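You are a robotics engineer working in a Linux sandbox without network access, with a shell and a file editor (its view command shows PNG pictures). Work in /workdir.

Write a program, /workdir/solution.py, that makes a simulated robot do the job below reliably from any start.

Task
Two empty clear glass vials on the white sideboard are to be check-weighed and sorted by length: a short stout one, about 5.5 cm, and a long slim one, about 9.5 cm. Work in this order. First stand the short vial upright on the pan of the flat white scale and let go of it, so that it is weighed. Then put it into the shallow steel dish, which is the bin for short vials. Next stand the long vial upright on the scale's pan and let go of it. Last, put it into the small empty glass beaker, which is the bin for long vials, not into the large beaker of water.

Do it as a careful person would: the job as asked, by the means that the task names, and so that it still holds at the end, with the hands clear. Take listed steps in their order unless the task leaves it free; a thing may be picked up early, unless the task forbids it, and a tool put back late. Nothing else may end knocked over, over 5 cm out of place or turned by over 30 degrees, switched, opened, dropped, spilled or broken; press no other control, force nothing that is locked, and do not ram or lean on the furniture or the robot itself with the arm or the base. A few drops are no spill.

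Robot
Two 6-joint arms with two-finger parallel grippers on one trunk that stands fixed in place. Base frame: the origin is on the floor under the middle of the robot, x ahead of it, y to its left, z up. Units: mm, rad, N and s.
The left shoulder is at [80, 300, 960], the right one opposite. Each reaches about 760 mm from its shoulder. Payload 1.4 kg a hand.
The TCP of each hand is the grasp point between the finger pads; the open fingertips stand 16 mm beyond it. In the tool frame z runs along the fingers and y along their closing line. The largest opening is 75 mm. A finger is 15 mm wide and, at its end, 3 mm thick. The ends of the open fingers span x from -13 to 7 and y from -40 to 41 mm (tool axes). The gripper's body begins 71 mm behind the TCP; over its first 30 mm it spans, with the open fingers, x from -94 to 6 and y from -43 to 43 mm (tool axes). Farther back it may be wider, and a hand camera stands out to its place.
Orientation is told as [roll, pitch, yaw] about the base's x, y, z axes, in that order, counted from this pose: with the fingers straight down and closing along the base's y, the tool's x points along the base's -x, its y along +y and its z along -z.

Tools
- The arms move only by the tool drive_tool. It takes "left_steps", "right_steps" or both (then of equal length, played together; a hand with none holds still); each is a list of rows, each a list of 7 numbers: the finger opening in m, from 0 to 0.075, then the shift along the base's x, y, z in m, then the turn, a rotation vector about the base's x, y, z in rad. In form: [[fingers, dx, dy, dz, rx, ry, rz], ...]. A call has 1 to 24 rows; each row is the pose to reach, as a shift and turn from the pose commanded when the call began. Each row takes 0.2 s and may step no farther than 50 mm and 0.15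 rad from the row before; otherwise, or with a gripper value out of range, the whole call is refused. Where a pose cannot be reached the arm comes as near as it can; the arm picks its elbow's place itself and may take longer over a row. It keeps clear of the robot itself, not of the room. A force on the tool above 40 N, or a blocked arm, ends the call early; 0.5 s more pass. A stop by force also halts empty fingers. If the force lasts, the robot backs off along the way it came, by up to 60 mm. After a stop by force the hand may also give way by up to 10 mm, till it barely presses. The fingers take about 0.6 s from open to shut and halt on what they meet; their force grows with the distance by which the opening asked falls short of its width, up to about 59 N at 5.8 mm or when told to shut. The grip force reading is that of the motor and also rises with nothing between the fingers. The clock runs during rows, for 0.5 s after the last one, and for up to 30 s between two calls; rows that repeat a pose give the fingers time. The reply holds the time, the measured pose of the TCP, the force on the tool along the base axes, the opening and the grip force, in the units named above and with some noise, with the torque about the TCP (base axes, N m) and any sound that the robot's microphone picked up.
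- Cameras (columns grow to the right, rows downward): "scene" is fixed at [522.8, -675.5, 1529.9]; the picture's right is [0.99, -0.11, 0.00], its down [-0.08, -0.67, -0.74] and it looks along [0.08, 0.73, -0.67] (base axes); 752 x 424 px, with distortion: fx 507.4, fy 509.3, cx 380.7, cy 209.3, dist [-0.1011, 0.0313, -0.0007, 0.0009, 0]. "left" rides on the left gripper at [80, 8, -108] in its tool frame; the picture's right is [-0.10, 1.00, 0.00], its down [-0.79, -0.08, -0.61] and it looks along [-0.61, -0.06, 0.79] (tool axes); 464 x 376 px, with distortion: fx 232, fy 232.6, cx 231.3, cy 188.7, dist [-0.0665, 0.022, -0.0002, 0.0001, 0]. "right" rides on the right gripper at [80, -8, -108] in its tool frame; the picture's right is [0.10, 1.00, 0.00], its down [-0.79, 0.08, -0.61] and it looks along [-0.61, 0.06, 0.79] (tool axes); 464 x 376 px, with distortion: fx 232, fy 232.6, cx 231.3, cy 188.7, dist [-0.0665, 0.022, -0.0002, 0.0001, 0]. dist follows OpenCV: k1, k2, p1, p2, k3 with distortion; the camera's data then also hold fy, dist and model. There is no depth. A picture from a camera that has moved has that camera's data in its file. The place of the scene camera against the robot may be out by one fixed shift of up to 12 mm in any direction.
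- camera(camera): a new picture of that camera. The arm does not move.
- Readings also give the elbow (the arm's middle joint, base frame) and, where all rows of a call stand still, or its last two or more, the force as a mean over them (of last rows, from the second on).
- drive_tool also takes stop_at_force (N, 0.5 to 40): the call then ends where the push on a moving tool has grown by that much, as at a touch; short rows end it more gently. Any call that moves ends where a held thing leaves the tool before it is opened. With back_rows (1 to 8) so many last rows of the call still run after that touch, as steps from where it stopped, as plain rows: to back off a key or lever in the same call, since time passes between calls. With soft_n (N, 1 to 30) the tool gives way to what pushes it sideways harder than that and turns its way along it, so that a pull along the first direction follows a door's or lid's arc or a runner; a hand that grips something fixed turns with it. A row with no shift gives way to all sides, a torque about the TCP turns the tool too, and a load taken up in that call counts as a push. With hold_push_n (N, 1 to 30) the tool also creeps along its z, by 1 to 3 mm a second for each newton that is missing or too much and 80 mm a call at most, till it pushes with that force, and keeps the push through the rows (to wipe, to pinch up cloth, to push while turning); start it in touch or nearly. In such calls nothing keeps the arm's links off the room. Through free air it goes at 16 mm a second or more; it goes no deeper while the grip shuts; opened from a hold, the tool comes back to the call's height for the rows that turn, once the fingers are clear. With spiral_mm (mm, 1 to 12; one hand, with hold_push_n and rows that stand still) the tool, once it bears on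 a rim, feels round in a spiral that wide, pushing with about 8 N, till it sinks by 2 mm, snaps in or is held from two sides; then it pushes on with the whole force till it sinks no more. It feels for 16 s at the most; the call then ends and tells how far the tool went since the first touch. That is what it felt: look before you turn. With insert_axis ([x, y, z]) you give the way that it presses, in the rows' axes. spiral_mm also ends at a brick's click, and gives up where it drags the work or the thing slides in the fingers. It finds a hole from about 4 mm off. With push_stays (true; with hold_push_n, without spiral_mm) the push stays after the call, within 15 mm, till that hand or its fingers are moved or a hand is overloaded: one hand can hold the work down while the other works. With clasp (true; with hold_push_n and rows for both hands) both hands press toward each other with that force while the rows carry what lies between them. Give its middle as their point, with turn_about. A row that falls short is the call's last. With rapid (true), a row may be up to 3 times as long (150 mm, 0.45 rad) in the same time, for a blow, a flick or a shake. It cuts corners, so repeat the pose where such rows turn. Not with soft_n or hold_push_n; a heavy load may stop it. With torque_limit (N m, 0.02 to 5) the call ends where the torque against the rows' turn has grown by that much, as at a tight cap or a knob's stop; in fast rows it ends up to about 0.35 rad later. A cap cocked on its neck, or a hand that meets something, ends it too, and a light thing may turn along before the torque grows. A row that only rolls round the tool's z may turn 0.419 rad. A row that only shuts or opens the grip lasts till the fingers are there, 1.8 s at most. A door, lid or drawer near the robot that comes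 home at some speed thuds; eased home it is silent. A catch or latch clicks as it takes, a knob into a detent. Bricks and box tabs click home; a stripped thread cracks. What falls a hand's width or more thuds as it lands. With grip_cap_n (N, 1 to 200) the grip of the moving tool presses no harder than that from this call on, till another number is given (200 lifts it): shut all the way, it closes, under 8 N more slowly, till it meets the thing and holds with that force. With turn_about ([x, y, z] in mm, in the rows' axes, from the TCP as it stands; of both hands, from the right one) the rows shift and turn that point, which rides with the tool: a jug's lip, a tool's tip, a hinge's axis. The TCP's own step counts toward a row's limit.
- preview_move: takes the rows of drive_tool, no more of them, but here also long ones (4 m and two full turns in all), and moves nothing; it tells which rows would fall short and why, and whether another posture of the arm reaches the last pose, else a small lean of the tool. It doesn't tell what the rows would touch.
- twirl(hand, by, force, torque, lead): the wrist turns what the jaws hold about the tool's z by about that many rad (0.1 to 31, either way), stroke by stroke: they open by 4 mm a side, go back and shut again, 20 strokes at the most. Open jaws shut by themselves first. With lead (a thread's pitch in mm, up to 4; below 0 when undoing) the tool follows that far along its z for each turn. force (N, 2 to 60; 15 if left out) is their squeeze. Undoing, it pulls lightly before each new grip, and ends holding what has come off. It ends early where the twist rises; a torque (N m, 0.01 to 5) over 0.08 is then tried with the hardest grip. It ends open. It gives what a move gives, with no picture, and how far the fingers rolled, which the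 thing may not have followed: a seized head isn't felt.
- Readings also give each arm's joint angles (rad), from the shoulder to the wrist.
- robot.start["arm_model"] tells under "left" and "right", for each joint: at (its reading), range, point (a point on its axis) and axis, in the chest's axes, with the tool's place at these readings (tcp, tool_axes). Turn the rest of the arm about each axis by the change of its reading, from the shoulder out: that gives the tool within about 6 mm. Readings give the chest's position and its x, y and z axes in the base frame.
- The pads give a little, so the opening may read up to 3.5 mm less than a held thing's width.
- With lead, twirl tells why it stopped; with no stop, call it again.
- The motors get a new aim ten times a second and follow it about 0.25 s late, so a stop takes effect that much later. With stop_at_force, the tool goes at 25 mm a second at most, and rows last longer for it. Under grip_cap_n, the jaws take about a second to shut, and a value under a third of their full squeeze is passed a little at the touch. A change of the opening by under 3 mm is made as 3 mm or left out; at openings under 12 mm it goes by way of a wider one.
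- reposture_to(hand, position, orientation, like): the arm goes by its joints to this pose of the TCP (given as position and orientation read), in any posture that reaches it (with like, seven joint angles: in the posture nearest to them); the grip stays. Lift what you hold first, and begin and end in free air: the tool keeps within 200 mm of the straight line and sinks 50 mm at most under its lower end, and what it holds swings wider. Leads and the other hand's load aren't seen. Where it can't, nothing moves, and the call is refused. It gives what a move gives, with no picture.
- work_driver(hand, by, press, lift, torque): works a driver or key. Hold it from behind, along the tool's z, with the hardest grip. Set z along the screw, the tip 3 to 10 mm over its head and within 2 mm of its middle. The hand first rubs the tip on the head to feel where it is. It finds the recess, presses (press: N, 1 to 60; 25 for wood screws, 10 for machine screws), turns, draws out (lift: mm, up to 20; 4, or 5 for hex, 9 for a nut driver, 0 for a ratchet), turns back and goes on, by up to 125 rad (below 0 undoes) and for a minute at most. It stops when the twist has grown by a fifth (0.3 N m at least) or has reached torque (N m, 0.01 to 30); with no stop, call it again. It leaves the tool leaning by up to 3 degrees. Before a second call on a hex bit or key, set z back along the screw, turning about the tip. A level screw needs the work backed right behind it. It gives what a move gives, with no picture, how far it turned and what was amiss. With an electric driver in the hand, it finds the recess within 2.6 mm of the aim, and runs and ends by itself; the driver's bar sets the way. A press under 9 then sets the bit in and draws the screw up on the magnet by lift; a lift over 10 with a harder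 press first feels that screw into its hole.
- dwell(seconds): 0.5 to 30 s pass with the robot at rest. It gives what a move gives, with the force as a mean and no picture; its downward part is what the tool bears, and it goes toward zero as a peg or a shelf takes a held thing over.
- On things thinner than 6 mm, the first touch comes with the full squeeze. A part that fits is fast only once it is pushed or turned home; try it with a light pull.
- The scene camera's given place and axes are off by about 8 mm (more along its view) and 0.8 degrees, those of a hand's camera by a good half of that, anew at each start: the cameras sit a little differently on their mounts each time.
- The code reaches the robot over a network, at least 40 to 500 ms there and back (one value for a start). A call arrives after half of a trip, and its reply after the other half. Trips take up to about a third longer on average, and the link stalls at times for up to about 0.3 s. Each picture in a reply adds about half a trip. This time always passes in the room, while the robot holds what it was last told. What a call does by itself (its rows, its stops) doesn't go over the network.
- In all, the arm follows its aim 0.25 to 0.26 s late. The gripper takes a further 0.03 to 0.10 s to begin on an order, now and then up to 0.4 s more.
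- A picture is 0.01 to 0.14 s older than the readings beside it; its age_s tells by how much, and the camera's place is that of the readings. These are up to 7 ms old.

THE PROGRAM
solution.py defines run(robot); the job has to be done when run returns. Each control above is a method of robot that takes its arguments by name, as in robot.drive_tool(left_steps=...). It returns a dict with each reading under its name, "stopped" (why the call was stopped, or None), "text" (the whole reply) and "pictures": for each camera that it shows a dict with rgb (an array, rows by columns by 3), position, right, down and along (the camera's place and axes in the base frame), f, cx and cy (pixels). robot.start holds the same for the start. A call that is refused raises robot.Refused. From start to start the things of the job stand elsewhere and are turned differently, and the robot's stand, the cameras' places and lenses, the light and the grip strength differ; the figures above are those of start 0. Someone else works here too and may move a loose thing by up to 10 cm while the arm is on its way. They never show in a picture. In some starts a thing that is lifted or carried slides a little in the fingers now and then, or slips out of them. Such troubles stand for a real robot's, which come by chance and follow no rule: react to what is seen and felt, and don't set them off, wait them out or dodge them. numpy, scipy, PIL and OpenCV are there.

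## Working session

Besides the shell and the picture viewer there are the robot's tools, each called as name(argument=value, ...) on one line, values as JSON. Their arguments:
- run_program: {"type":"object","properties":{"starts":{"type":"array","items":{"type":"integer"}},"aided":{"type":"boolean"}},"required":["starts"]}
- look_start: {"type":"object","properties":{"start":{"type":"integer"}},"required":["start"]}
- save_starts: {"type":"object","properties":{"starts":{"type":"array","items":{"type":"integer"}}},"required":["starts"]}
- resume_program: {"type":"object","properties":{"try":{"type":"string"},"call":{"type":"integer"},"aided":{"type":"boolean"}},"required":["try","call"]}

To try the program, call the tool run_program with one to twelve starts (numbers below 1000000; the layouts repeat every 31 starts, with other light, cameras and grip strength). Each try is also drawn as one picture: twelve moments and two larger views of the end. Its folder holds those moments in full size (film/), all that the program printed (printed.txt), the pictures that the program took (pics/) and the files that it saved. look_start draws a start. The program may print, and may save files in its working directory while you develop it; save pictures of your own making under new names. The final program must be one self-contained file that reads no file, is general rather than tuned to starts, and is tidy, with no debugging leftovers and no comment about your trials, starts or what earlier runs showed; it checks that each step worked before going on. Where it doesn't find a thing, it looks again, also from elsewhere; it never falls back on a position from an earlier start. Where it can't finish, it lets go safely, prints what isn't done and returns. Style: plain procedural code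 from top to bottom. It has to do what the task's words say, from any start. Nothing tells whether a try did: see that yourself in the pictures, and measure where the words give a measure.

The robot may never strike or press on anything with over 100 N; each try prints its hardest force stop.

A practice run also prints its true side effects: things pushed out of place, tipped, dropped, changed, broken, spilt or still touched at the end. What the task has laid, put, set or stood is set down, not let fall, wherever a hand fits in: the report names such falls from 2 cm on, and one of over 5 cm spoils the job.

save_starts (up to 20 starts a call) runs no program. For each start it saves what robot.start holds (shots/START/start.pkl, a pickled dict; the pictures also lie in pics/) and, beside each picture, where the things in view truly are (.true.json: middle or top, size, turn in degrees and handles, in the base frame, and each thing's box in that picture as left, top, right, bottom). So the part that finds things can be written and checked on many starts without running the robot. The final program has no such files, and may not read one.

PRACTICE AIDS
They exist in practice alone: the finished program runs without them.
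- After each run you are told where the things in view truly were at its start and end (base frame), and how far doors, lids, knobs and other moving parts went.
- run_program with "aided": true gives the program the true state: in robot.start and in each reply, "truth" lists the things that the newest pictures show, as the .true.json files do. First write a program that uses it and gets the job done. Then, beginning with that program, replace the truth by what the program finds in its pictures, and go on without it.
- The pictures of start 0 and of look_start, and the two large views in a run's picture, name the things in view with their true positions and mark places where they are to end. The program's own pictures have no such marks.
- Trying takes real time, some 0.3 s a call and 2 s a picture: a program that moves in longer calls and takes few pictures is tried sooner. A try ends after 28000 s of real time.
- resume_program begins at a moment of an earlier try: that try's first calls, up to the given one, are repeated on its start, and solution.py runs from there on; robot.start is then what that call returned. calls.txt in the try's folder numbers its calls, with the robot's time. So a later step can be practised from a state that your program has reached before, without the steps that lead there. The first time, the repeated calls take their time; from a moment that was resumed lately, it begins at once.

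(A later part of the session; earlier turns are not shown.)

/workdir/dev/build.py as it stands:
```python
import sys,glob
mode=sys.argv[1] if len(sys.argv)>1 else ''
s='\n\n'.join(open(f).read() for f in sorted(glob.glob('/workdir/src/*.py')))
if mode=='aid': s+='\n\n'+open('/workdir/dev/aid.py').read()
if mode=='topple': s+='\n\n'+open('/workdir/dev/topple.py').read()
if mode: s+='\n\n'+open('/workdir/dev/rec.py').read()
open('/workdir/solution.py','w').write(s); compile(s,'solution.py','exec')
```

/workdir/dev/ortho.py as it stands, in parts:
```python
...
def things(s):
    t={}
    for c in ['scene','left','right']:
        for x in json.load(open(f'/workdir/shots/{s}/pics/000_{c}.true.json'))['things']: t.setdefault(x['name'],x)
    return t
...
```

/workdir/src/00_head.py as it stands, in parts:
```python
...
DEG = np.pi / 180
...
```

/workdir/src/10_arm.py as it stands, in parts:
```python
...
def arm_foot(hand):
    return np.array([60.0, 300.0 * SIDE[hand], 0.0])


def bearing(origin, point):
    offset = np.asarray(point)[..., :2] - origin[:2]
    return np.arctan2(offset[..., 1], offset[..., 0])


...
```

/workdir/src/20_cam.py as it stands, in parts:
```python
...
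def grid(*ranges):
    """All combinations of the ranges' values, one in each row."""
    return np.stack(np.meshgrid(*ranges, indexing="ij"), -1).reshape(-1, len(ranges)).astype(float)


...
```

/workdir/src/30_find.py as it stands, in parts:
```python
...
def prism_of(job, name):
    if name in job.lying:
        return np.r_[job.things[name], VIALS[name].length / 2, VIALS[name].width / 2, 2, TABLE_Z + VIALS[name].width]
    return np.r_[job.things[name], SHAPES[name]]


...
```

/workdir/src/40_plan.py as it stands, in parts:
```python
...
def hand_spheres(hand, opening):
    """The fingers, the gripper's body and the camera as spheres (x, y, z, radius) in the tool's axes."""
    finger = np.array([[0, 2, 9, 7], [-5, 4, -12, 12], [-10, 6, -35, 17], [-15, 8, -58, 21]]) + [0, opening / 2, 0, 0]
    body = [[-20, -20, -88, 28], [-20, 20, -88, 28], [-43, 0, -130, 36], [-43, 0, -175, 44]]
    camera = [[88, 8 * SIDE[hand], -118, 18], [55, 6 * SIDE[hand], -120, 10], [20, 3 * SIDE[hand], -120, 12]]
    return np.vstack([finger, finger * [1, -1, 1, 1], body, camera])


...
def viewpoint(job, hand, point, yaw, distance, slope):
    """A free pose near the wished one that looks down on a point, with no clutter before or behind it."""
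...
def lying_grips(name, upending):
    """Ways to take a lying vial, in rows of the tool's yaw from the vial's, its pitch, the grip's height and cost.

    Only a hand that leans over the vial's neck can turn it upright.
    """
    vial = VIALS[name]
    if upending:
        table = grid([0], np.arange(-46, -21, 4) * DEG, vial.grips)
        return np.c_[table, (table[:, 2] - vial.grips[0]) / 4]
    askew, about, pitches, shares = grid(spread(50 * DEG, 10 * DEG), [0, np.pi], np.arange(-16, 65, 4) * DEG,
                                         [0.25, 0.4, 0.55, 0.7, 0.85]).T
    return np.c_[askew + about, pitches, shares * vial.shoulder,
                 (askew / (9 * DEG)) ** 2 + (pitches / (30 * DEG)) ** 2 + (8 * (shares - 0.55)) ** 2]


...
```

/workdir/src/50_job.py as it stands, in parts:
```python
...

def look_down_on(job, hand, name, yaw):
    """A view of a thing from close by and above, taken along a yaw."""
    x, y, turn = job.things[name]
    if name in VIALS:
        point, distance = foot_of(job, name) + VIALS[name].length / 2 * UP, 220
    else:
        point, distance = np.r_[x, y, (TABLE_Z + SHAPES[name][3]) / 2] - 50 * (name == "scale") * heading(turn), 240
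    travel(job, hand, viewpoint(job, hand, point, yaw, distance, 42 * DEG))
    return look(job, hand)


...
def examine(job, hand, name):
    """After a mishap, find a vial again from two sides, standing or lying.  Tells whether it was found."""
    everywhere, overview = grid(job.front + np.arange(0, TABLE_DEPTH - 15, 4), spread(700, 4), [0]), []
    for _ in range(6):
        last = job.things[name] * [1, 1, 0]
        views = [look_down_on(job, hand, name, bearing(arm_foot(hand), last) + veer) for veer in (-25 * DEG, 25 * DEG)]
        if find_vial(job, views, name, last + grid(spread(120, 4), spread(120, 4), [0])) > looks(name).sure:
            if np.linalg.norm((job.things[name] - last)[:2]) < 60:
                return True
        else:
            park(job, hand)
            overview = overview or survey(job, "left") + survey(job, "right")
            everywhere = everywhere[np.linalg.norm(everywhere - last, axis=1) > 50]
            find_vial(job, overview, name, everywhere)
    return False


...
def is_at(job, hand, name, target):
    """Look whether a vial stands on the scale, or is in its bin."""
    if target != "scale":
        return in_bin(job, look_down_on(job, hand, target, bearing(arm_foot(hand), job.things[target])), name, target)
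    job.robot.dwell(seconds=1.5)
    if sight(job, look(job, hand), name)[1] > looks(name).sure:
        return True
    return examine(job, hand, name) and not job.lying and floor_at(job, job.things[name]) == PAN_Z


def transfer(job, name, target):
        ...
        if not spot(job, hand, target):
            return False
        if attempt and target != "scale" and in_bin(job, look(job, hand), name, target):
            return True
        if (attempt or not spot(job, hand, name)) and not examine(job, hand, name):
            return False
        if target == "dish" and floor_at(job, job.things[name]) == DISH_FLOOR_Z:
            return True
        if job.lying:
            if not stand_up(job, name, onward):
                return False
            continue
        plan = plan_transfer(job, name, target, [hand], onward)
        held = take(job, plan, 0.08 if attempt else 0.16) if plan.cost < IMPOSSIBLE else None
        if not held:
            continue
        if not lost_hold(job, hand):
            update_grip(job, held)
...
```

View /tmp/m.png

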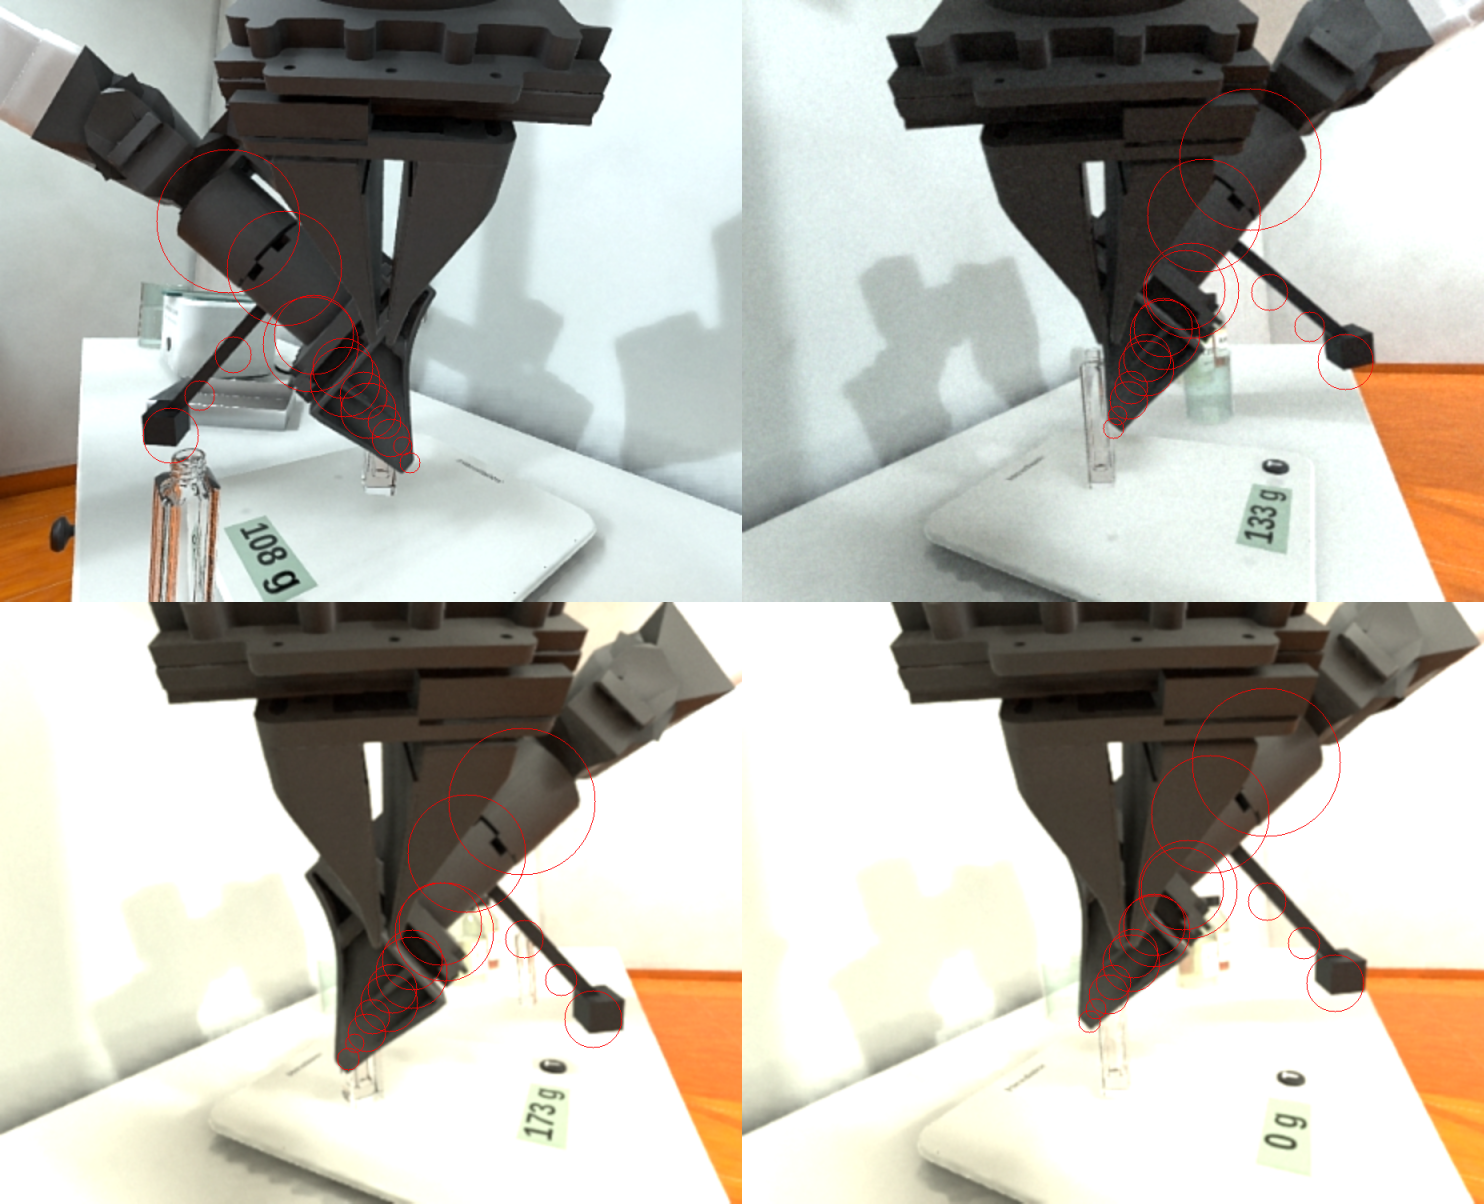

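```bash
cd /workdir && python3 - <<'E'
p='src/40_plan.py'; s=open(p).read()
s=s.replace('''    finger = np.array([[0, 2, 9, 7], [-5, 4, -12, 12], [-10, 6, -35, 17], [-15, 8, -58, 21]]) + [0, opening / 2, 0, 0]
    body = [[-20, -20, -88, 28], [-20, 20, -88, 28], [-43, 0, -130, 36], [-43, 0, -175, 44]]
''','''    finger = np.array([[0, 2, 9, 7], [-5, 4, -12, 12], [-10, 6, -35, 17], [-15, 8, -58, 21], [-48, 4, -60, 18]])
    finger = finger + [0, opening / 2, 0, 0]
    body = [*grid([-20, -70], [-20, 20], [-88], [28]), [-43, 0, -130, 36], [-43, 0, -175, 44]]
''')
s=s.replace("np.arange(-46, -21, 4) * DEG","np.arange(-38, -17, 4) * DEG")
open(p,'w').write(s)
p='src/50_job.py'; s=open(p).read()
s=s.replace('''def look_down_on(job, hand, name, yaw):''','''def look_down_on(job, hand, name, yaw, farther=0):''')
s=s.replace("viewpoint(job, hand, point, yaw, distance, 42 * DEG))","viewpoint(job, hand, point, yaw, distance + farther, 42 * DEG))")
s=s.replace('''    for _ in range(6):
        last = job.things[name] * [1, 1, 0]
        views = [look_down_on(job, hand, name, bearing(arm_foot(hand), last) + veer) for veer in (-25 * DEG, 25 * DEG)]
''','''    for farther in (70, 0, 0, 70, 0, 0):
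        last = job.things[name] * [1, 1, 0]
        yaws = bearing(arm_foot(hand), last) + np.array([-25, 25]) * DEG
        views = [look_down_on(job, hand, name, yaw, farther) for yaw in yaws]
''')
s=s.replace("and not job.lying and floor_at","and name not in job.lying and floor_at")
s=s.replace("        if job.lying:\n            if not stand_up","        if name in job.lying:\n            if not stand_up")
open(p,'w').write(s)
E
cat /tmp/l3.py | head -30; cat dev/plans.py | head -40; cat dev/rep.py | head -60
```

```text
exec(open('/workdir/dev/data.py').read())
rng=np.random.default_rng(0)
for run in ('012_start41','012_start43','012_start49','012_start51'):
    s=[s for s in shots(run) if 'spot' in s.fns][0]; job=s.job
    for name in VIALS:
        job.things.pop('short vial',0) if name=='long vial' else 0
        a=job.things[name].copy(); sc=job.things['scale']; b=job.things[dict(STEPS)[name]]; n=[0,0,0]; worst=0; t=time.time()
        for k in range(30):
            q=(sc+rng.uniform()*([a,b][k%2]-sc))*[1,1,0]+[*rng.normal(0,30,2),rng.uniform(0,2*np.pi)]
            ends=q*[1,1,0]+np.outer([-1,0,1],heading(q[2]))*VIALS[name].length/2
            if barred(job,name,ends).any() or np.ptp(floor_at(job,ends))>0: continue
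            job.things[name]=q; job.lying={name}
            if min(upending_costs(job,h,name,q[None]).min() for h in HANDS)<45: n[0]+=1; continue
            g=lying_grips(name,False); c=np.array([lying_costs(job,h,name,q[None],g)[0] for h in HANDS])
            if c.min()>100: n[2]+=1; print('    no',q[:2],round(q[2]/DEG),round(c.min()),end=';'); continue
            n[1]+=1
            if n[1]<3:
                h=HANDS[c.min(1).argmin()]; gr=g[c.min(0).argmin()]; p,R=plan_laying(job,h,name,np.r_[np.pi*round(gr[0]/np.pi),gr[1:]])
                yaw=np.arctan2(-R[0,1],R[1,1])-np.pi*round(gr[0]/np.pi); pl=np.r_[(p-(gr[2]-VIALS[name].length/2)*heading(yaw))[:2],yaw]
                print('    lay',h,(gr[:2]/DEG).round(),pl[:2].round(),round(yaw/DEG),'reach %.0f up %.0f'%(solve(job,h,p,R)[1],min(upending_costs(job,x,name,pl[None]).min() for x in HANDS)),end=';')
        print('\n',run,name,'upend/shift/none',n,'%.0fs'%(time.time()-t)); job.things[name]=a; job.lying=set()
# plan all four steps on the true layouts; print hand, pitch, grip, reach and gap at each end
exec(open('/workdir/dev/load.py').read())
def truth_job(n):
    T={}
    for c in ('left','right','scene'):
        d=json.load(open('/workdir/shots/%d/pics/000_%s.true.json'%(n,c))); T.update({t['name']:t for t in d['things']})
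    st=pickle.load(open('/workdir/shots/%d/start.pkl'%n,'rb'))
    job=SimpleNamespace(reading=st,arms={},things={})
    for h in HANDS: job.arms[h]=SimpleNamespace(hand=h,first_joints=read_joints(job,h),offsets=JOINT_SAG,mount=np.zeros(3),opening=75,held=None)
    s=np.array(T['kitchen scale']['centre'][:2]); job.front=s[0]-160
    job.things={'scale':np.r_[s,0],'cleaner':np.r_[s+[20,470],0],'bottle':np.r_[s+[50,-320],0],'second bottle':np.r_[s+[50,-420],0]}
    for k,t in (('dish','steel dish'),('beaker','small beaker'),('short vial','short glass vial'),('long vial','slim glass vial')):
        job.things[k]=np.r_[T[t]['centre'][:2],T[t]['yaw']*DEG*(k=='dish')]
    return job
def info(job,hand,name,stance,pitch,foot,skip):
    p,R=stance_pose(stance,pitch,foot)
    return 'r%3d g%2d'%(solve(job,hand,p,R)[1],clearance(p,R,hand_spheres(hand,stance[5]),prisms(job,skip)))
if __name__=='__main__':
  for n in [int(a) for a in sys.argv[1:]] or range(31):
    job=truth_job(n); line='%2d'%n
    for name,target in STEPS:
        onward=onward_costs(job,name,target); plan=plan_transfer(job,name,target,HANDS,onward)
        a=info(job,plan.hand,name,plan.stance,plan.pitch,plan.foot,[name]); del job.things[name]
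        st,c=plan_setting(job,plan,target,onward)
        line+=' |%s p%d h%d %s>%s'%(plan.hand[0],round(plan.pitch/DEG),np.linalg.norm(plan.foot).round(),a,info(job,plan.hand,name,st,plan.pitch,plan.foot,[name,'beaker']))
        if target=='beaker': line+=' lean%d drop%d'%(st[3]/DEG,st[2]-803)
        if plan.cost>IMPOSSIBLE: line+=' IMPOSSIBLE'
        job.things[name]=np.r_[st[:2],0]
    print(line)
# usage: rep.py LEVEL rundirs : judge aided runs from the logged truth. LEVEL 0 one line, 1 key events, 2 all notes
import pickle,sys,re,numpy as np
exec(open('/workdir/dev/load.py').read())
TN={'short vial':'short glass vial','long vial':'slim glass vial','dish':'steel dish','beaker':'small beaker','scale':'kitchen scale'}
lvl=int(sys.argv[1])
for d in sys.argv[2:]:
    P=pickle.load(open(d+'/log.pkl','rb')); T={t['name']:t for t in P['start'].get('truth') or []}; T0=dict(T); k=0; reading=P['start']; ev=[]; flags=[]; holdref=None; prevfn=None; last=-1
    C=lambda n:np.array(T[TN[n]]['centre'],float) if TN[n] in T else np.full(3,np.nan)
    tilt=lambda n:T[TN[n]]['tilt'] if TN[n] in T else -1
    footz=lambda n:T[TN[n]]['foot_top_z'][0] if TN[n] in T else -1
    for e in P['log']:
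        if e['name']!='note':
            k+=1; o=e['out']; prev=dict(T); T.update({t['name']:t for t in o.get('truth') or []}); [T0.setdefault(n,t) for n,t in T.items()]
            if e['name']!='camera': reading=o
            where='/'.join(s.split(':')[0] for s in e['stack'][1:-1])
            if o.get('stopped') or re.search('out of reach|microphone|thud|clink',o['text']):
                m=re.search(r'[^\n]*(out of reach|microphone|thud|clink)[^\n]*',o['text']); ev.append((1,'%d ! %s %s %s'%(k,where,(o.get('stopped') or '')[:60],m[0][:130] if m else '')))
                flags.append('stop' if o.get('stopped') else 'reach' if 'reach' in m[0] else 'sound')
            held=[a.held for a in e['job']['arms'].values() if a.held] if e['job'] else []
            for n,t in TN.items():
                if t in prev and not(held and held[0].name==n):
                    s=np.array(T[t]['centre'])-prev[t]['centre']
                    if np.linalg.norm(s)>(3 if n in VIALS else 1.5) or abs(T[t]['tilt']-prev[t]['tilt'])>3: ev.append((1,'%d   %s shifts %s tilt %d->%d in %s'%(k,n,s,prev[t]['tilt'],T[t]['tilt'],where)))
                    if n not in VIALS and np.linalg.norm(s)>2: flags.append(n+'%d'%np.linalg.norm(s))
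            if 'back_off' in where and e['stack'][-2].startswith('set_fingers') and 'set_down' in where and last_held:
                n=last_held.name; p=prev.get(TN[n]); 
                if p: ev.append((1,'%d release %s foot %.0f->%.0f tilt %d->%d'%(k,n,p['foot_top_z'][0],footz(n),p['tilt'],tilt(n)))); flags.append('r%d/%d'%(p['foot_top_z'][0]-footz(n),p['tilt']))
            if held: last_held=held[0]
            continue
        fn=e['fn']; j=e['job']; x=''; L=2
        if fn in('search','pin_down','travel','settle','pressing','measure_shoulder') : L=3 if not(fn=='travel' and not e['result']) else 1
        if fn in('find','relocate','spot','sight') and e['args'][-1] in TN and e['args'][-1] in j['things']:
            n=e['args'][-1]; x='err %s'%(j['things'][n][:2]-C(n)[:2])
            if n=='dish' and TN[n] in T: x+=' %.0f°'%((j['things'][n][2]/DEG-T[TN[n]]['yaw']+90)%180-90)
            if np.linalg.norm(j['things'][n][:2]-C(n)[:2])>9: L=1
        if fn=='search': last=max(e['result'][1],last if prevfn=='pin_down' else -1)
        prevfn=fn
        if fn=='sight' and e['result'] and e['result'][1]<0.18: L=1; flags.append('weak%.2f'%e['result'][1])
        if fn in('find','relocate'): x+=' score %.2f'%last
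        if fn in('take','update_lean','update_grip','hover','feel_down','lower_into_beaker'):
            for a in j['arms'].values():
                if a.held and TN[a.held.name] in T:
                    h=a.held; p,R=true_pose(SimpleNamespace(reading=reading,arms=j['arms']),h.hand); up=R@upright_in_tool(h.pitch); F=spin(np.arctan2(-R[0,1],R[1,1])*UP)
                    x='err(ahead,side,up) %s tilt est %.0f true %d foot %.0f'%((p+R@h.foot+up*VIALS[h.name].length/2-C(h.name))@F,np.arccos(up[2])/DEG,tilt(h.name),footz(h.name))
                    er=(p+R@h.foot+up*VIALS[h.name].length/2-C(h.name))@F
                    if abs(er).max()>9 or abs(np.arccos(up[2])/DEG-tilt(h.name))>5: L=1
                    if fn=='lower_into_beaker': L=1
                    if fn=='lower_into_beaker': x+=' vial-beaker %s'%((C(h.name)-C('beaker'))@F)[:2]
        if fn in('find','relocate','spot','sight','take','hover','feel_down','lower_into_beaker','set_down','is_at','transfer','calibrate','examine') and (e['result'] is None or (isinstance(e['result'],(bool,np.bool_)) and not e['result'])): L=1; flags.append('NO:'+fn)
        if fn in('bin_moved',) and e['result']: L=1; flags.append('YES:'+fn)
        if fn in('find_vial','examine'):
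            n=e['args'][-1]; x='err %s tilt %d %s'%(j['things'][n][:2]-C(n)[:2],tilt(n),'LYING at %s %.0f°'%(j['things'][n][:2].round(),j['things'][n][2]/DEG) if j['lying'] else 'upright'); L=1 if fn=='find_vial' and (e['caller']=='examine' or j['lying']) else 2
        if fn in('stand_up',) or (fn=='close_on' and e['caller']=='stand_up'): L=1; flags.append(fn)
        if fn=='plan_laying': L=1; e['text']='plan_laying %s'%e['result'][0].round()
        if fn=='let_go': L=1; flags.append('let_go')
        ev.append((L,'%d %s %s'%(k,e['text'],x)))
    ok=''
    if T:
        s=(C('short vial')-C('dish'))@spin(T[TN['dish']]['yaw']*DEG*UP); b=C('long vial')-C('beaker')
        ok='OK' if abs(s[0])<68 and abs(s[1])<48 and footz('short vial')<808 and np.hypot(*b[:2])<24 and footz('long vial')<808 and tilt('beaker')<5 and tilt('long vial')<40 else 'FAIL'
```

```bash
cd /workdir && python3 dev/build.py topple
```

```text
(no output)
```

run_program(starts=[51,44,41,49], aided=true)

```text
start 51: the program ran to its end; ended at 556 s after 297 calls; force stops 0; side effects: none; picture: runs/014_start51/film.png
truly, at the start (base frame, mm): short glass vial middle [558.0, 67.0, 827.0], turned -5.0 degrees; kitchen scale pan top [648.0, -70.0, 818.0], turned -90.0 degrees; return dish top [519.0, 211.0, 804.0], turned 178.0 degrees; slim glass vial middle [534.0, -319.0, 847.0], turned 155.0 degrees; small beaker middle [625.0, -282.0, 836.0], turned -132.0 degrees; steel dish middle [519.0, 211.0, 811.0], turned 178.0 degrees; kitchen scale tare button middle [544.0, -125.0, 819.0], slid to -0.0 (shut 0.0, open 2.0); cleaner lid middle [646.0, 400.0, 918.0], turned to -0.0 degrees (shut 0.0, open 105.0); ultrasonic cleaner middle [650.0, 400.0, 857.0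], turned -90.0 degrees; citrus stock bottle middle [680.0, -390.0, 862.0], turned -90.0 degrees; stock bottle cap middle [680.0, -390.0, 918.0], turned -90.0 degrees; kitchen scale middle [630.0, -70.0, 809.0], turned -90.0 degrees; amber stock bottle middle [680.0, -490.0, 862.0], turned -90.0 degrees; stock bottle cap middle [680.0, -490.0, 918.0], turned -90.0 degrees; large beaker middle [600.0, 590.0, 862.0], turned -90.0 degrees; ultrasonic cleaner cord middle [830.0, 267.0, 824.0]
truly, at the end (base frame, mm): short glass vial middle [503.0, -425.0, 811.0], turned -16.0 degrees; kitchen scale pan top [648.0, -70.0, 818.0], turned -90.0 degrees; return dish top [519.0, 211.0, 804.0], turned 178.0 degrees; slim glass vial middle [534.0, -319.0, 847.0], turned 155.0 degrees; small beaker middle [625.0, -282.0, 836.0], turned -132.0 degrees; cleaner start button middle [579.0, 414.0, 839.0], slid to -0.0 (shut 0.0, open 2.0); cleaner lid middle [647.0, 405.0, 918.0], turned to -0.0 degrees (shut 0.0, open 105.0); steel dish middle [519.0, 211.0, 811.0], turned 178.0 degrees; ultrasonic cleaner middle [651.0, 405.0, 857.0], turned -98.0 degrees; kitchen scale tare button middle [544.0, -125.0, 819.0], slid to -0.0 (shut 0.0, open 2.0); large beaker middle [600.0, 590.0, 862.0], turned -90.0 degrees; stock bottle cap middle [680.0, -390.0, 918.0], turned -90.0 degrees; citrus stock bottle middle [680.0, -390.0, 862.0], turned -90.0 degrees; stock bottle cap middle [680.0, -490.0, 918.0], turned -90.0 degrees; amber stock bottle middle [680.0, -490.0, 862.0], turned -90.0 degrees; kitchen scale middle [630.0, -70.0, 809.0], turned -90.0 degrees
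truly, parts that move: kitchen scale tare button slides from 0 (shut) to 2 (open) mm: -0 at the start, -0 to -0 on the way, -0 at the end; cleaner lid turns from 0 (shut) to 105 (open) degrees: -0 at the start, -0 to -0 on the way, -0 at the end; top sideboard drawer slides from 0 (shut) to 308 (open) mm: 0 at the start, 0 to 0 on the way, 0 at the end; cleaner start button slides from 0 (shut) to 2 (open) mm: -0 at the start, -0 to -0 on the way, -0 at the end; right sideboard door turns from 0 (shut) to 108 (open) degrees: 0 at the start, 0 to 0 on the way, 0 at the end
Not done: short vial to the dish
Not done: long vial to the scale
Not done: long vial to the beaker

start 44: the program ran to its end; ended at 602 s after 268 calls; force stops 0; side effects: none; picture: runs/014_start44/film.png
truly, at the start (base frame, mm): short glass vial middle [506.0, 47.0, 827.0], turned -119.0 degrees; kitchen scale pan top [648.0, -70.0, 818.0], turned -90.0 degrees; return dish top [608.0, 187.0, 804.0], turned -33.0 degrees; slim glass vial middle [497.0, -105.0, 847.0], turned 89.0 degrees; small beaker middle [616.0, -257.0, 836.0], turned -166.0 degrees; kitchen scale tare button middle [544.0, -125.0, 819.0], slid to -0.0 (shut 0.0, open 2.0); steel dish middle [608.0, 187.0, 811.0], turned -33.0 degrees; cleaner lid middle [646.0, 400.0, 918.0], turned to -0.0 degrees (shut 0.0, open 105.0); ultrasonic cleaner middle [650.0, 400.0, 857.0], turned -90.0 degrees; citrus stock bottle middle [680.0, -390.0, 862.0], turned -90.0 degrees; stock bottle cap middle [680.0, -390.0, 918.0], turned -90.0 degrees; kitchen scale middle [630.0, -70.0, 809.0], turned -90.0 degrees; amber stock bottle middle [680.0, -490.0, 862.0], turned -90.0 degrees; stock bottle cap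 middle [680.0, -490.0, 918.0], turned -90.0 degrees; large beaker middle [600.0, 590.0, 862.0], turned -90.0 degrees; ultrasonic cleaner cord middle [830.0, 267.0, 824.0]
truly, at the end (base frame, mm): short glass vial middle [599.0, 197.0, 831.0], turned -5.0 degrees; kitchen scale pan top [650.0, -68.0, 818.0], turned -89.0 degrees; return dish top [608.0, 187.0, 804.0], turned -33.0 degrees; slim glass vial middle [472.0, -122.0, 809.0], turned 99.0 degrees; small beaker middle [616.0, -257.0, 836.0], turned -166.0 degrees; cleaner start button middle [577.0, 400.0, 839.0], slid to -0.0 (shut 0.0, open 2.0); cleaner lid middle [646.0, 400.0, 918.0], turned to -0.0 degrees (shut 0.0, open 105.0); stock bottle cap middle [680.0, -390.0, 918.0], turned -90.0 degrees; ultrasonic cleaner middle [650.0, 400.0, 857.0], turned -90.0 degrees; stock bottle cap middle [680.0, -490.0, 918.0], turned -90.0 degrees; citrus stock bottle middle [680.0, -390.0, 862.0], turned -90.0 degrees; kitchen scale tare button middle [547.0, -124.0, 819.0], slid to -0.0 (shut 0.0, open 2.0); steel dish middle [608.0, 187.0, 811.0], turned -33.0 degrees; amber stock bottle middle [680.0, -490.0, 862.0], turned -90.0 degrees; kitchen scale middle [632.0, -69.0, 809.0], turned -89.0 degrees
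truly, parts that move: kitchen scale tare button slides from 0 (shut) to 2 (open) mm: -0 at the start, -0 to -0 on the way, -0 at the end; cleaner lid turns from 0 (shut) to 105 (open) degrees: -0 at the start, -0 to -0 on the way, -0 at the end; top sideboard drawer slides from 0 (shut) to 308 (open) mm: 0 at the start, 0 to 0 on the way, 0 at the end; cleaner start button slides from 0 (shut) to 2 (open) mm: -0 at the start, -0 to -0 on the way, -0 at the end; middle sideboard drawer slides from 0 (shut) to 308 (open) mm: 0 at the start, 0 to 0 on the way, 0 at the end; right sideboard door turns from 0 (shut) to 108 (open) degrees: 0 at the start, 0 to 0 on the way, 0 at the end
Not done: long vial to the scale
Not done: long vial to the beaker

start 41: the program ran to its end; ended at 869 s after 447 calls; force stops 0; side effects: none; picture: runs/014_start41/film.png
truly, at the start (base frame, mm): short glass vial middle [607.0, 83.0, 827.0], turned 119.0 degrees; kitchen scale pan top [648.0, -70.0, 818.0], turned -90.0 degrees; return dish top [624.0, 188.0, 804.0], turned -5.0 degrees; slim glass vial middle [549.0, -190.0, 847.0], turned 121.0 degrees; small beaker middle [653.0, -295.0, 836.0], turned 89.0 degrees; kitchen scale tare button middle [544.0, -125.0, 819.0], slid to -0.0 (shut 0.0, open 2.0); steel dish middle [624.0, 188.0, 811.0], turned -5.0 degrees; cleaner lid middle [646.0, 400.0, 918.0], turned to -0.0 degrees (shut 0.0, open 105.0); ultrasonic cleaner middle [650.0, 400.0, 857.0], turned -90.0 degrees; citrus stock bottle middle [680.0, -390.0, 862.0], turned -90.0 degrees; stock bottle cap middle [680.0, -390.0, 918.0], turned -90.0 degrees; kitchen scale middle [630.0, -70.0, 809.0], turned -90.0 degrees; amber stock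 bottle middle [680.0, -490.0, 862.0], turned -90.0 degrees; stock bottle cap middle [680.0, -490.0, 918.0], turned -90.0 degrees; large beaker middle [600.0, 590.0, 862.0], turned -90.0 degrees; ultrasonic cleaner cord middle [830.0, 267.0, 824.0]
truly, at the end (base frame, mm): short glass vial middle [625.0, 187.0, 831.0], turned 88.0 degrees; kitchen scale pan top [650.0, -70.0, 818.0], turned -91.0 degrees; return dish top [624.0, 188.0, 804.0], turned -5.0 degrees; slim glass vial middle [652.0, -292.0, 850.0], turned -174.0 degrees; small beaker middle [653.0, -295.0, 836.0], turned 89.0 degrees; cleaner lid middle [646.0, 400.0, 918.0], turned to -0.0 degrees (shut 0.0, open 105.0); stock bottle cap middle [680.0, -390.0, 918.0], turned -90.0 degrees; ultrasonic cleaner middle [650.0, 400.0, 857.0], turned -90.0 degrees; stock bottle cap middle [680.0, -490.0, 918.0], turned -90.0 degrees; citrus stock bottle middle [680.0, -390.0, 862.0], turned -90.0 degrees; kitchen scale tare button middle [546.0, -123.0, 819.0], slid to -0.0 (shut 0.0, open 2.0); large beaker middle [600.0, 590.0, 862.0], turned -90.0 degrees; steel dish middle [624.0, 188.0, 811.0], turned -5.0 degrees; amber stock bottle middle [680.0, -490.0, 862.0], turned -90.0 degrees; kitchen scale middle [632.0, -70.0, 809.0], turned -91.0 degrees
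truly, parts that move: kitchen scale tare button slides from 0 (shut) to 2 (open) mm: -0 at the start, -0 to -0 on the way, -0 at the end; cleaner lid turns from 0 (shut) to 105 (open) degrees: -0 at the start, -0 to -0 on the way, -0 at the end; top sideboard drawer slides from 0 (shut) to 308 (open) mm: 0 at the start, 0 to 0 on the way, 0 at the end; cleaner start button slides from 0 (shut) to 2 (open) mm: -0 at the start, -0 to -0 on the way, -0 at the end
Done: both vials are weighed and sorted.

start 49: the program ran to its end; ended at 99 s after 44 calls; force stops 0; side effects: none; picture: runs/014_start49/film.png
truly, at the start (base frame, mm): short glass vial middle [607.0, 2.0, 827.0], turned -32.0 degrees; kitchen scale pan top [698.0, -120.0, 818.0], turned -90.0 degrees; return dish top [689.0, 146.0, 804.0], turned -73.0 degrees; slim glass vial middle [667.0, -294.0, 847.0], turned 12.0 degrees; small beaker middle [804.0, -334.0, 836.0], turned 101.0 degrees; cleaner lid middle [696.0, 350.0, 918.0], turned to -0.0 degrees (shut 0.0, open 105.0); ultrasonic cleaner middle [700.0, 350.0, 857.0], turned -90.0 degrees; steel dish middle [689.0, 146.0, 811.0], turned -73.0 degrees; kitchen scale middle [680.0, -120.0, 809.0], turned -90.0 degrees; large beaker middle [650.0, 540.0, 862.0], turned -90.0 degrees; citrus stock bottle middle [730.0, -440.0, 862.0], turned -90.0 degrees; stock bottle cap middle [730.0, -440.0, 918.0], turned -90.0 degrees; amber stock bottle middle [730.0, -540.0, 862.0], turned -90.0 degrees; stock bottle cap middle [730.0, -540.0, 918.0], turned -90.0 degrees; top sideboard drawer middle [662.0, -50.0, 630.0], slid to 0.0 (shut 0.0, open 308.0)
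truly, at the end (base frame, mm): short glass vial middle [676.0, -84.0, 829.0], turned -73.0 degrees; kitchen scale pan top [698.0, -120.0, 818.0], turned -90.0 degrees; return dish top [689.0, 146.0, 804.0], turned -73.0 degrees; slim glass vial middle [667.0, -294.0, 847.0], turned 12.0 degrees; small beaker middle [804.0, -334.0, 836.0], turned 101.0 degrees; cleaner start button middle [627.0, 350.0, 839.0], slid to -0.0 (shut 0.0, open 2.0); cleaner lid middle [696.0, 350.0, 918.0], turned to -0.0 degrees (shut 0.0, open 105.0); kitchen scale tare button middle [594.0, -175.0, 819.0], slid to -0.0 (shut 0.0, open 2.0); ultrasonic cleaner middle [700.0, 350.0, 857.0], turned -90.0 degrees; large beaker middle [650.0, 540.0, 862.0], turned -90.0 degrees; stock bottle cap middle [730.0, -440.0, 918.0], turned -90.0 degrees; citrus stock bottle middle [730.0, -440.0, 862.0], turned -90.0 degrees; stock bottle cap middle [730.0, -540.0, 918.0], turned -90.0 degrees; amber stock bottle middle [730.0, -540.0, 862.0], turned -90.0 degrees; steel dish middle [689.0, 146.0, 811.0], turned -73.0 degrees; kitchen scale middle [680.0, -120.0, 809.0], turned -90.0 degrees
truly, parts that move: cleaner lid turns from 0 (shut) to 105 (open) degrees: -0 at the start, -0 to -0 on the way, -0 at the end; top sideboard drawer slides from 0 (shut) to 308 (open) mm: 0 at the start, 0 to 0 on the way, 0 at the end; cleaner start button slides from 0 (shut) to 2 (open) mm: -0 at the start, -0 to -0 on the way, -0 at the end; kitchen scale tare button slides from 0 (shut) to 2 (open) mm: -0 at the start, -0 to -0 on the way, -0 at the end
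Not done: short vial to the scale
Not done: short vial to the dish
Not done: long vial to the scale
Not done: long vial to the beaker
```

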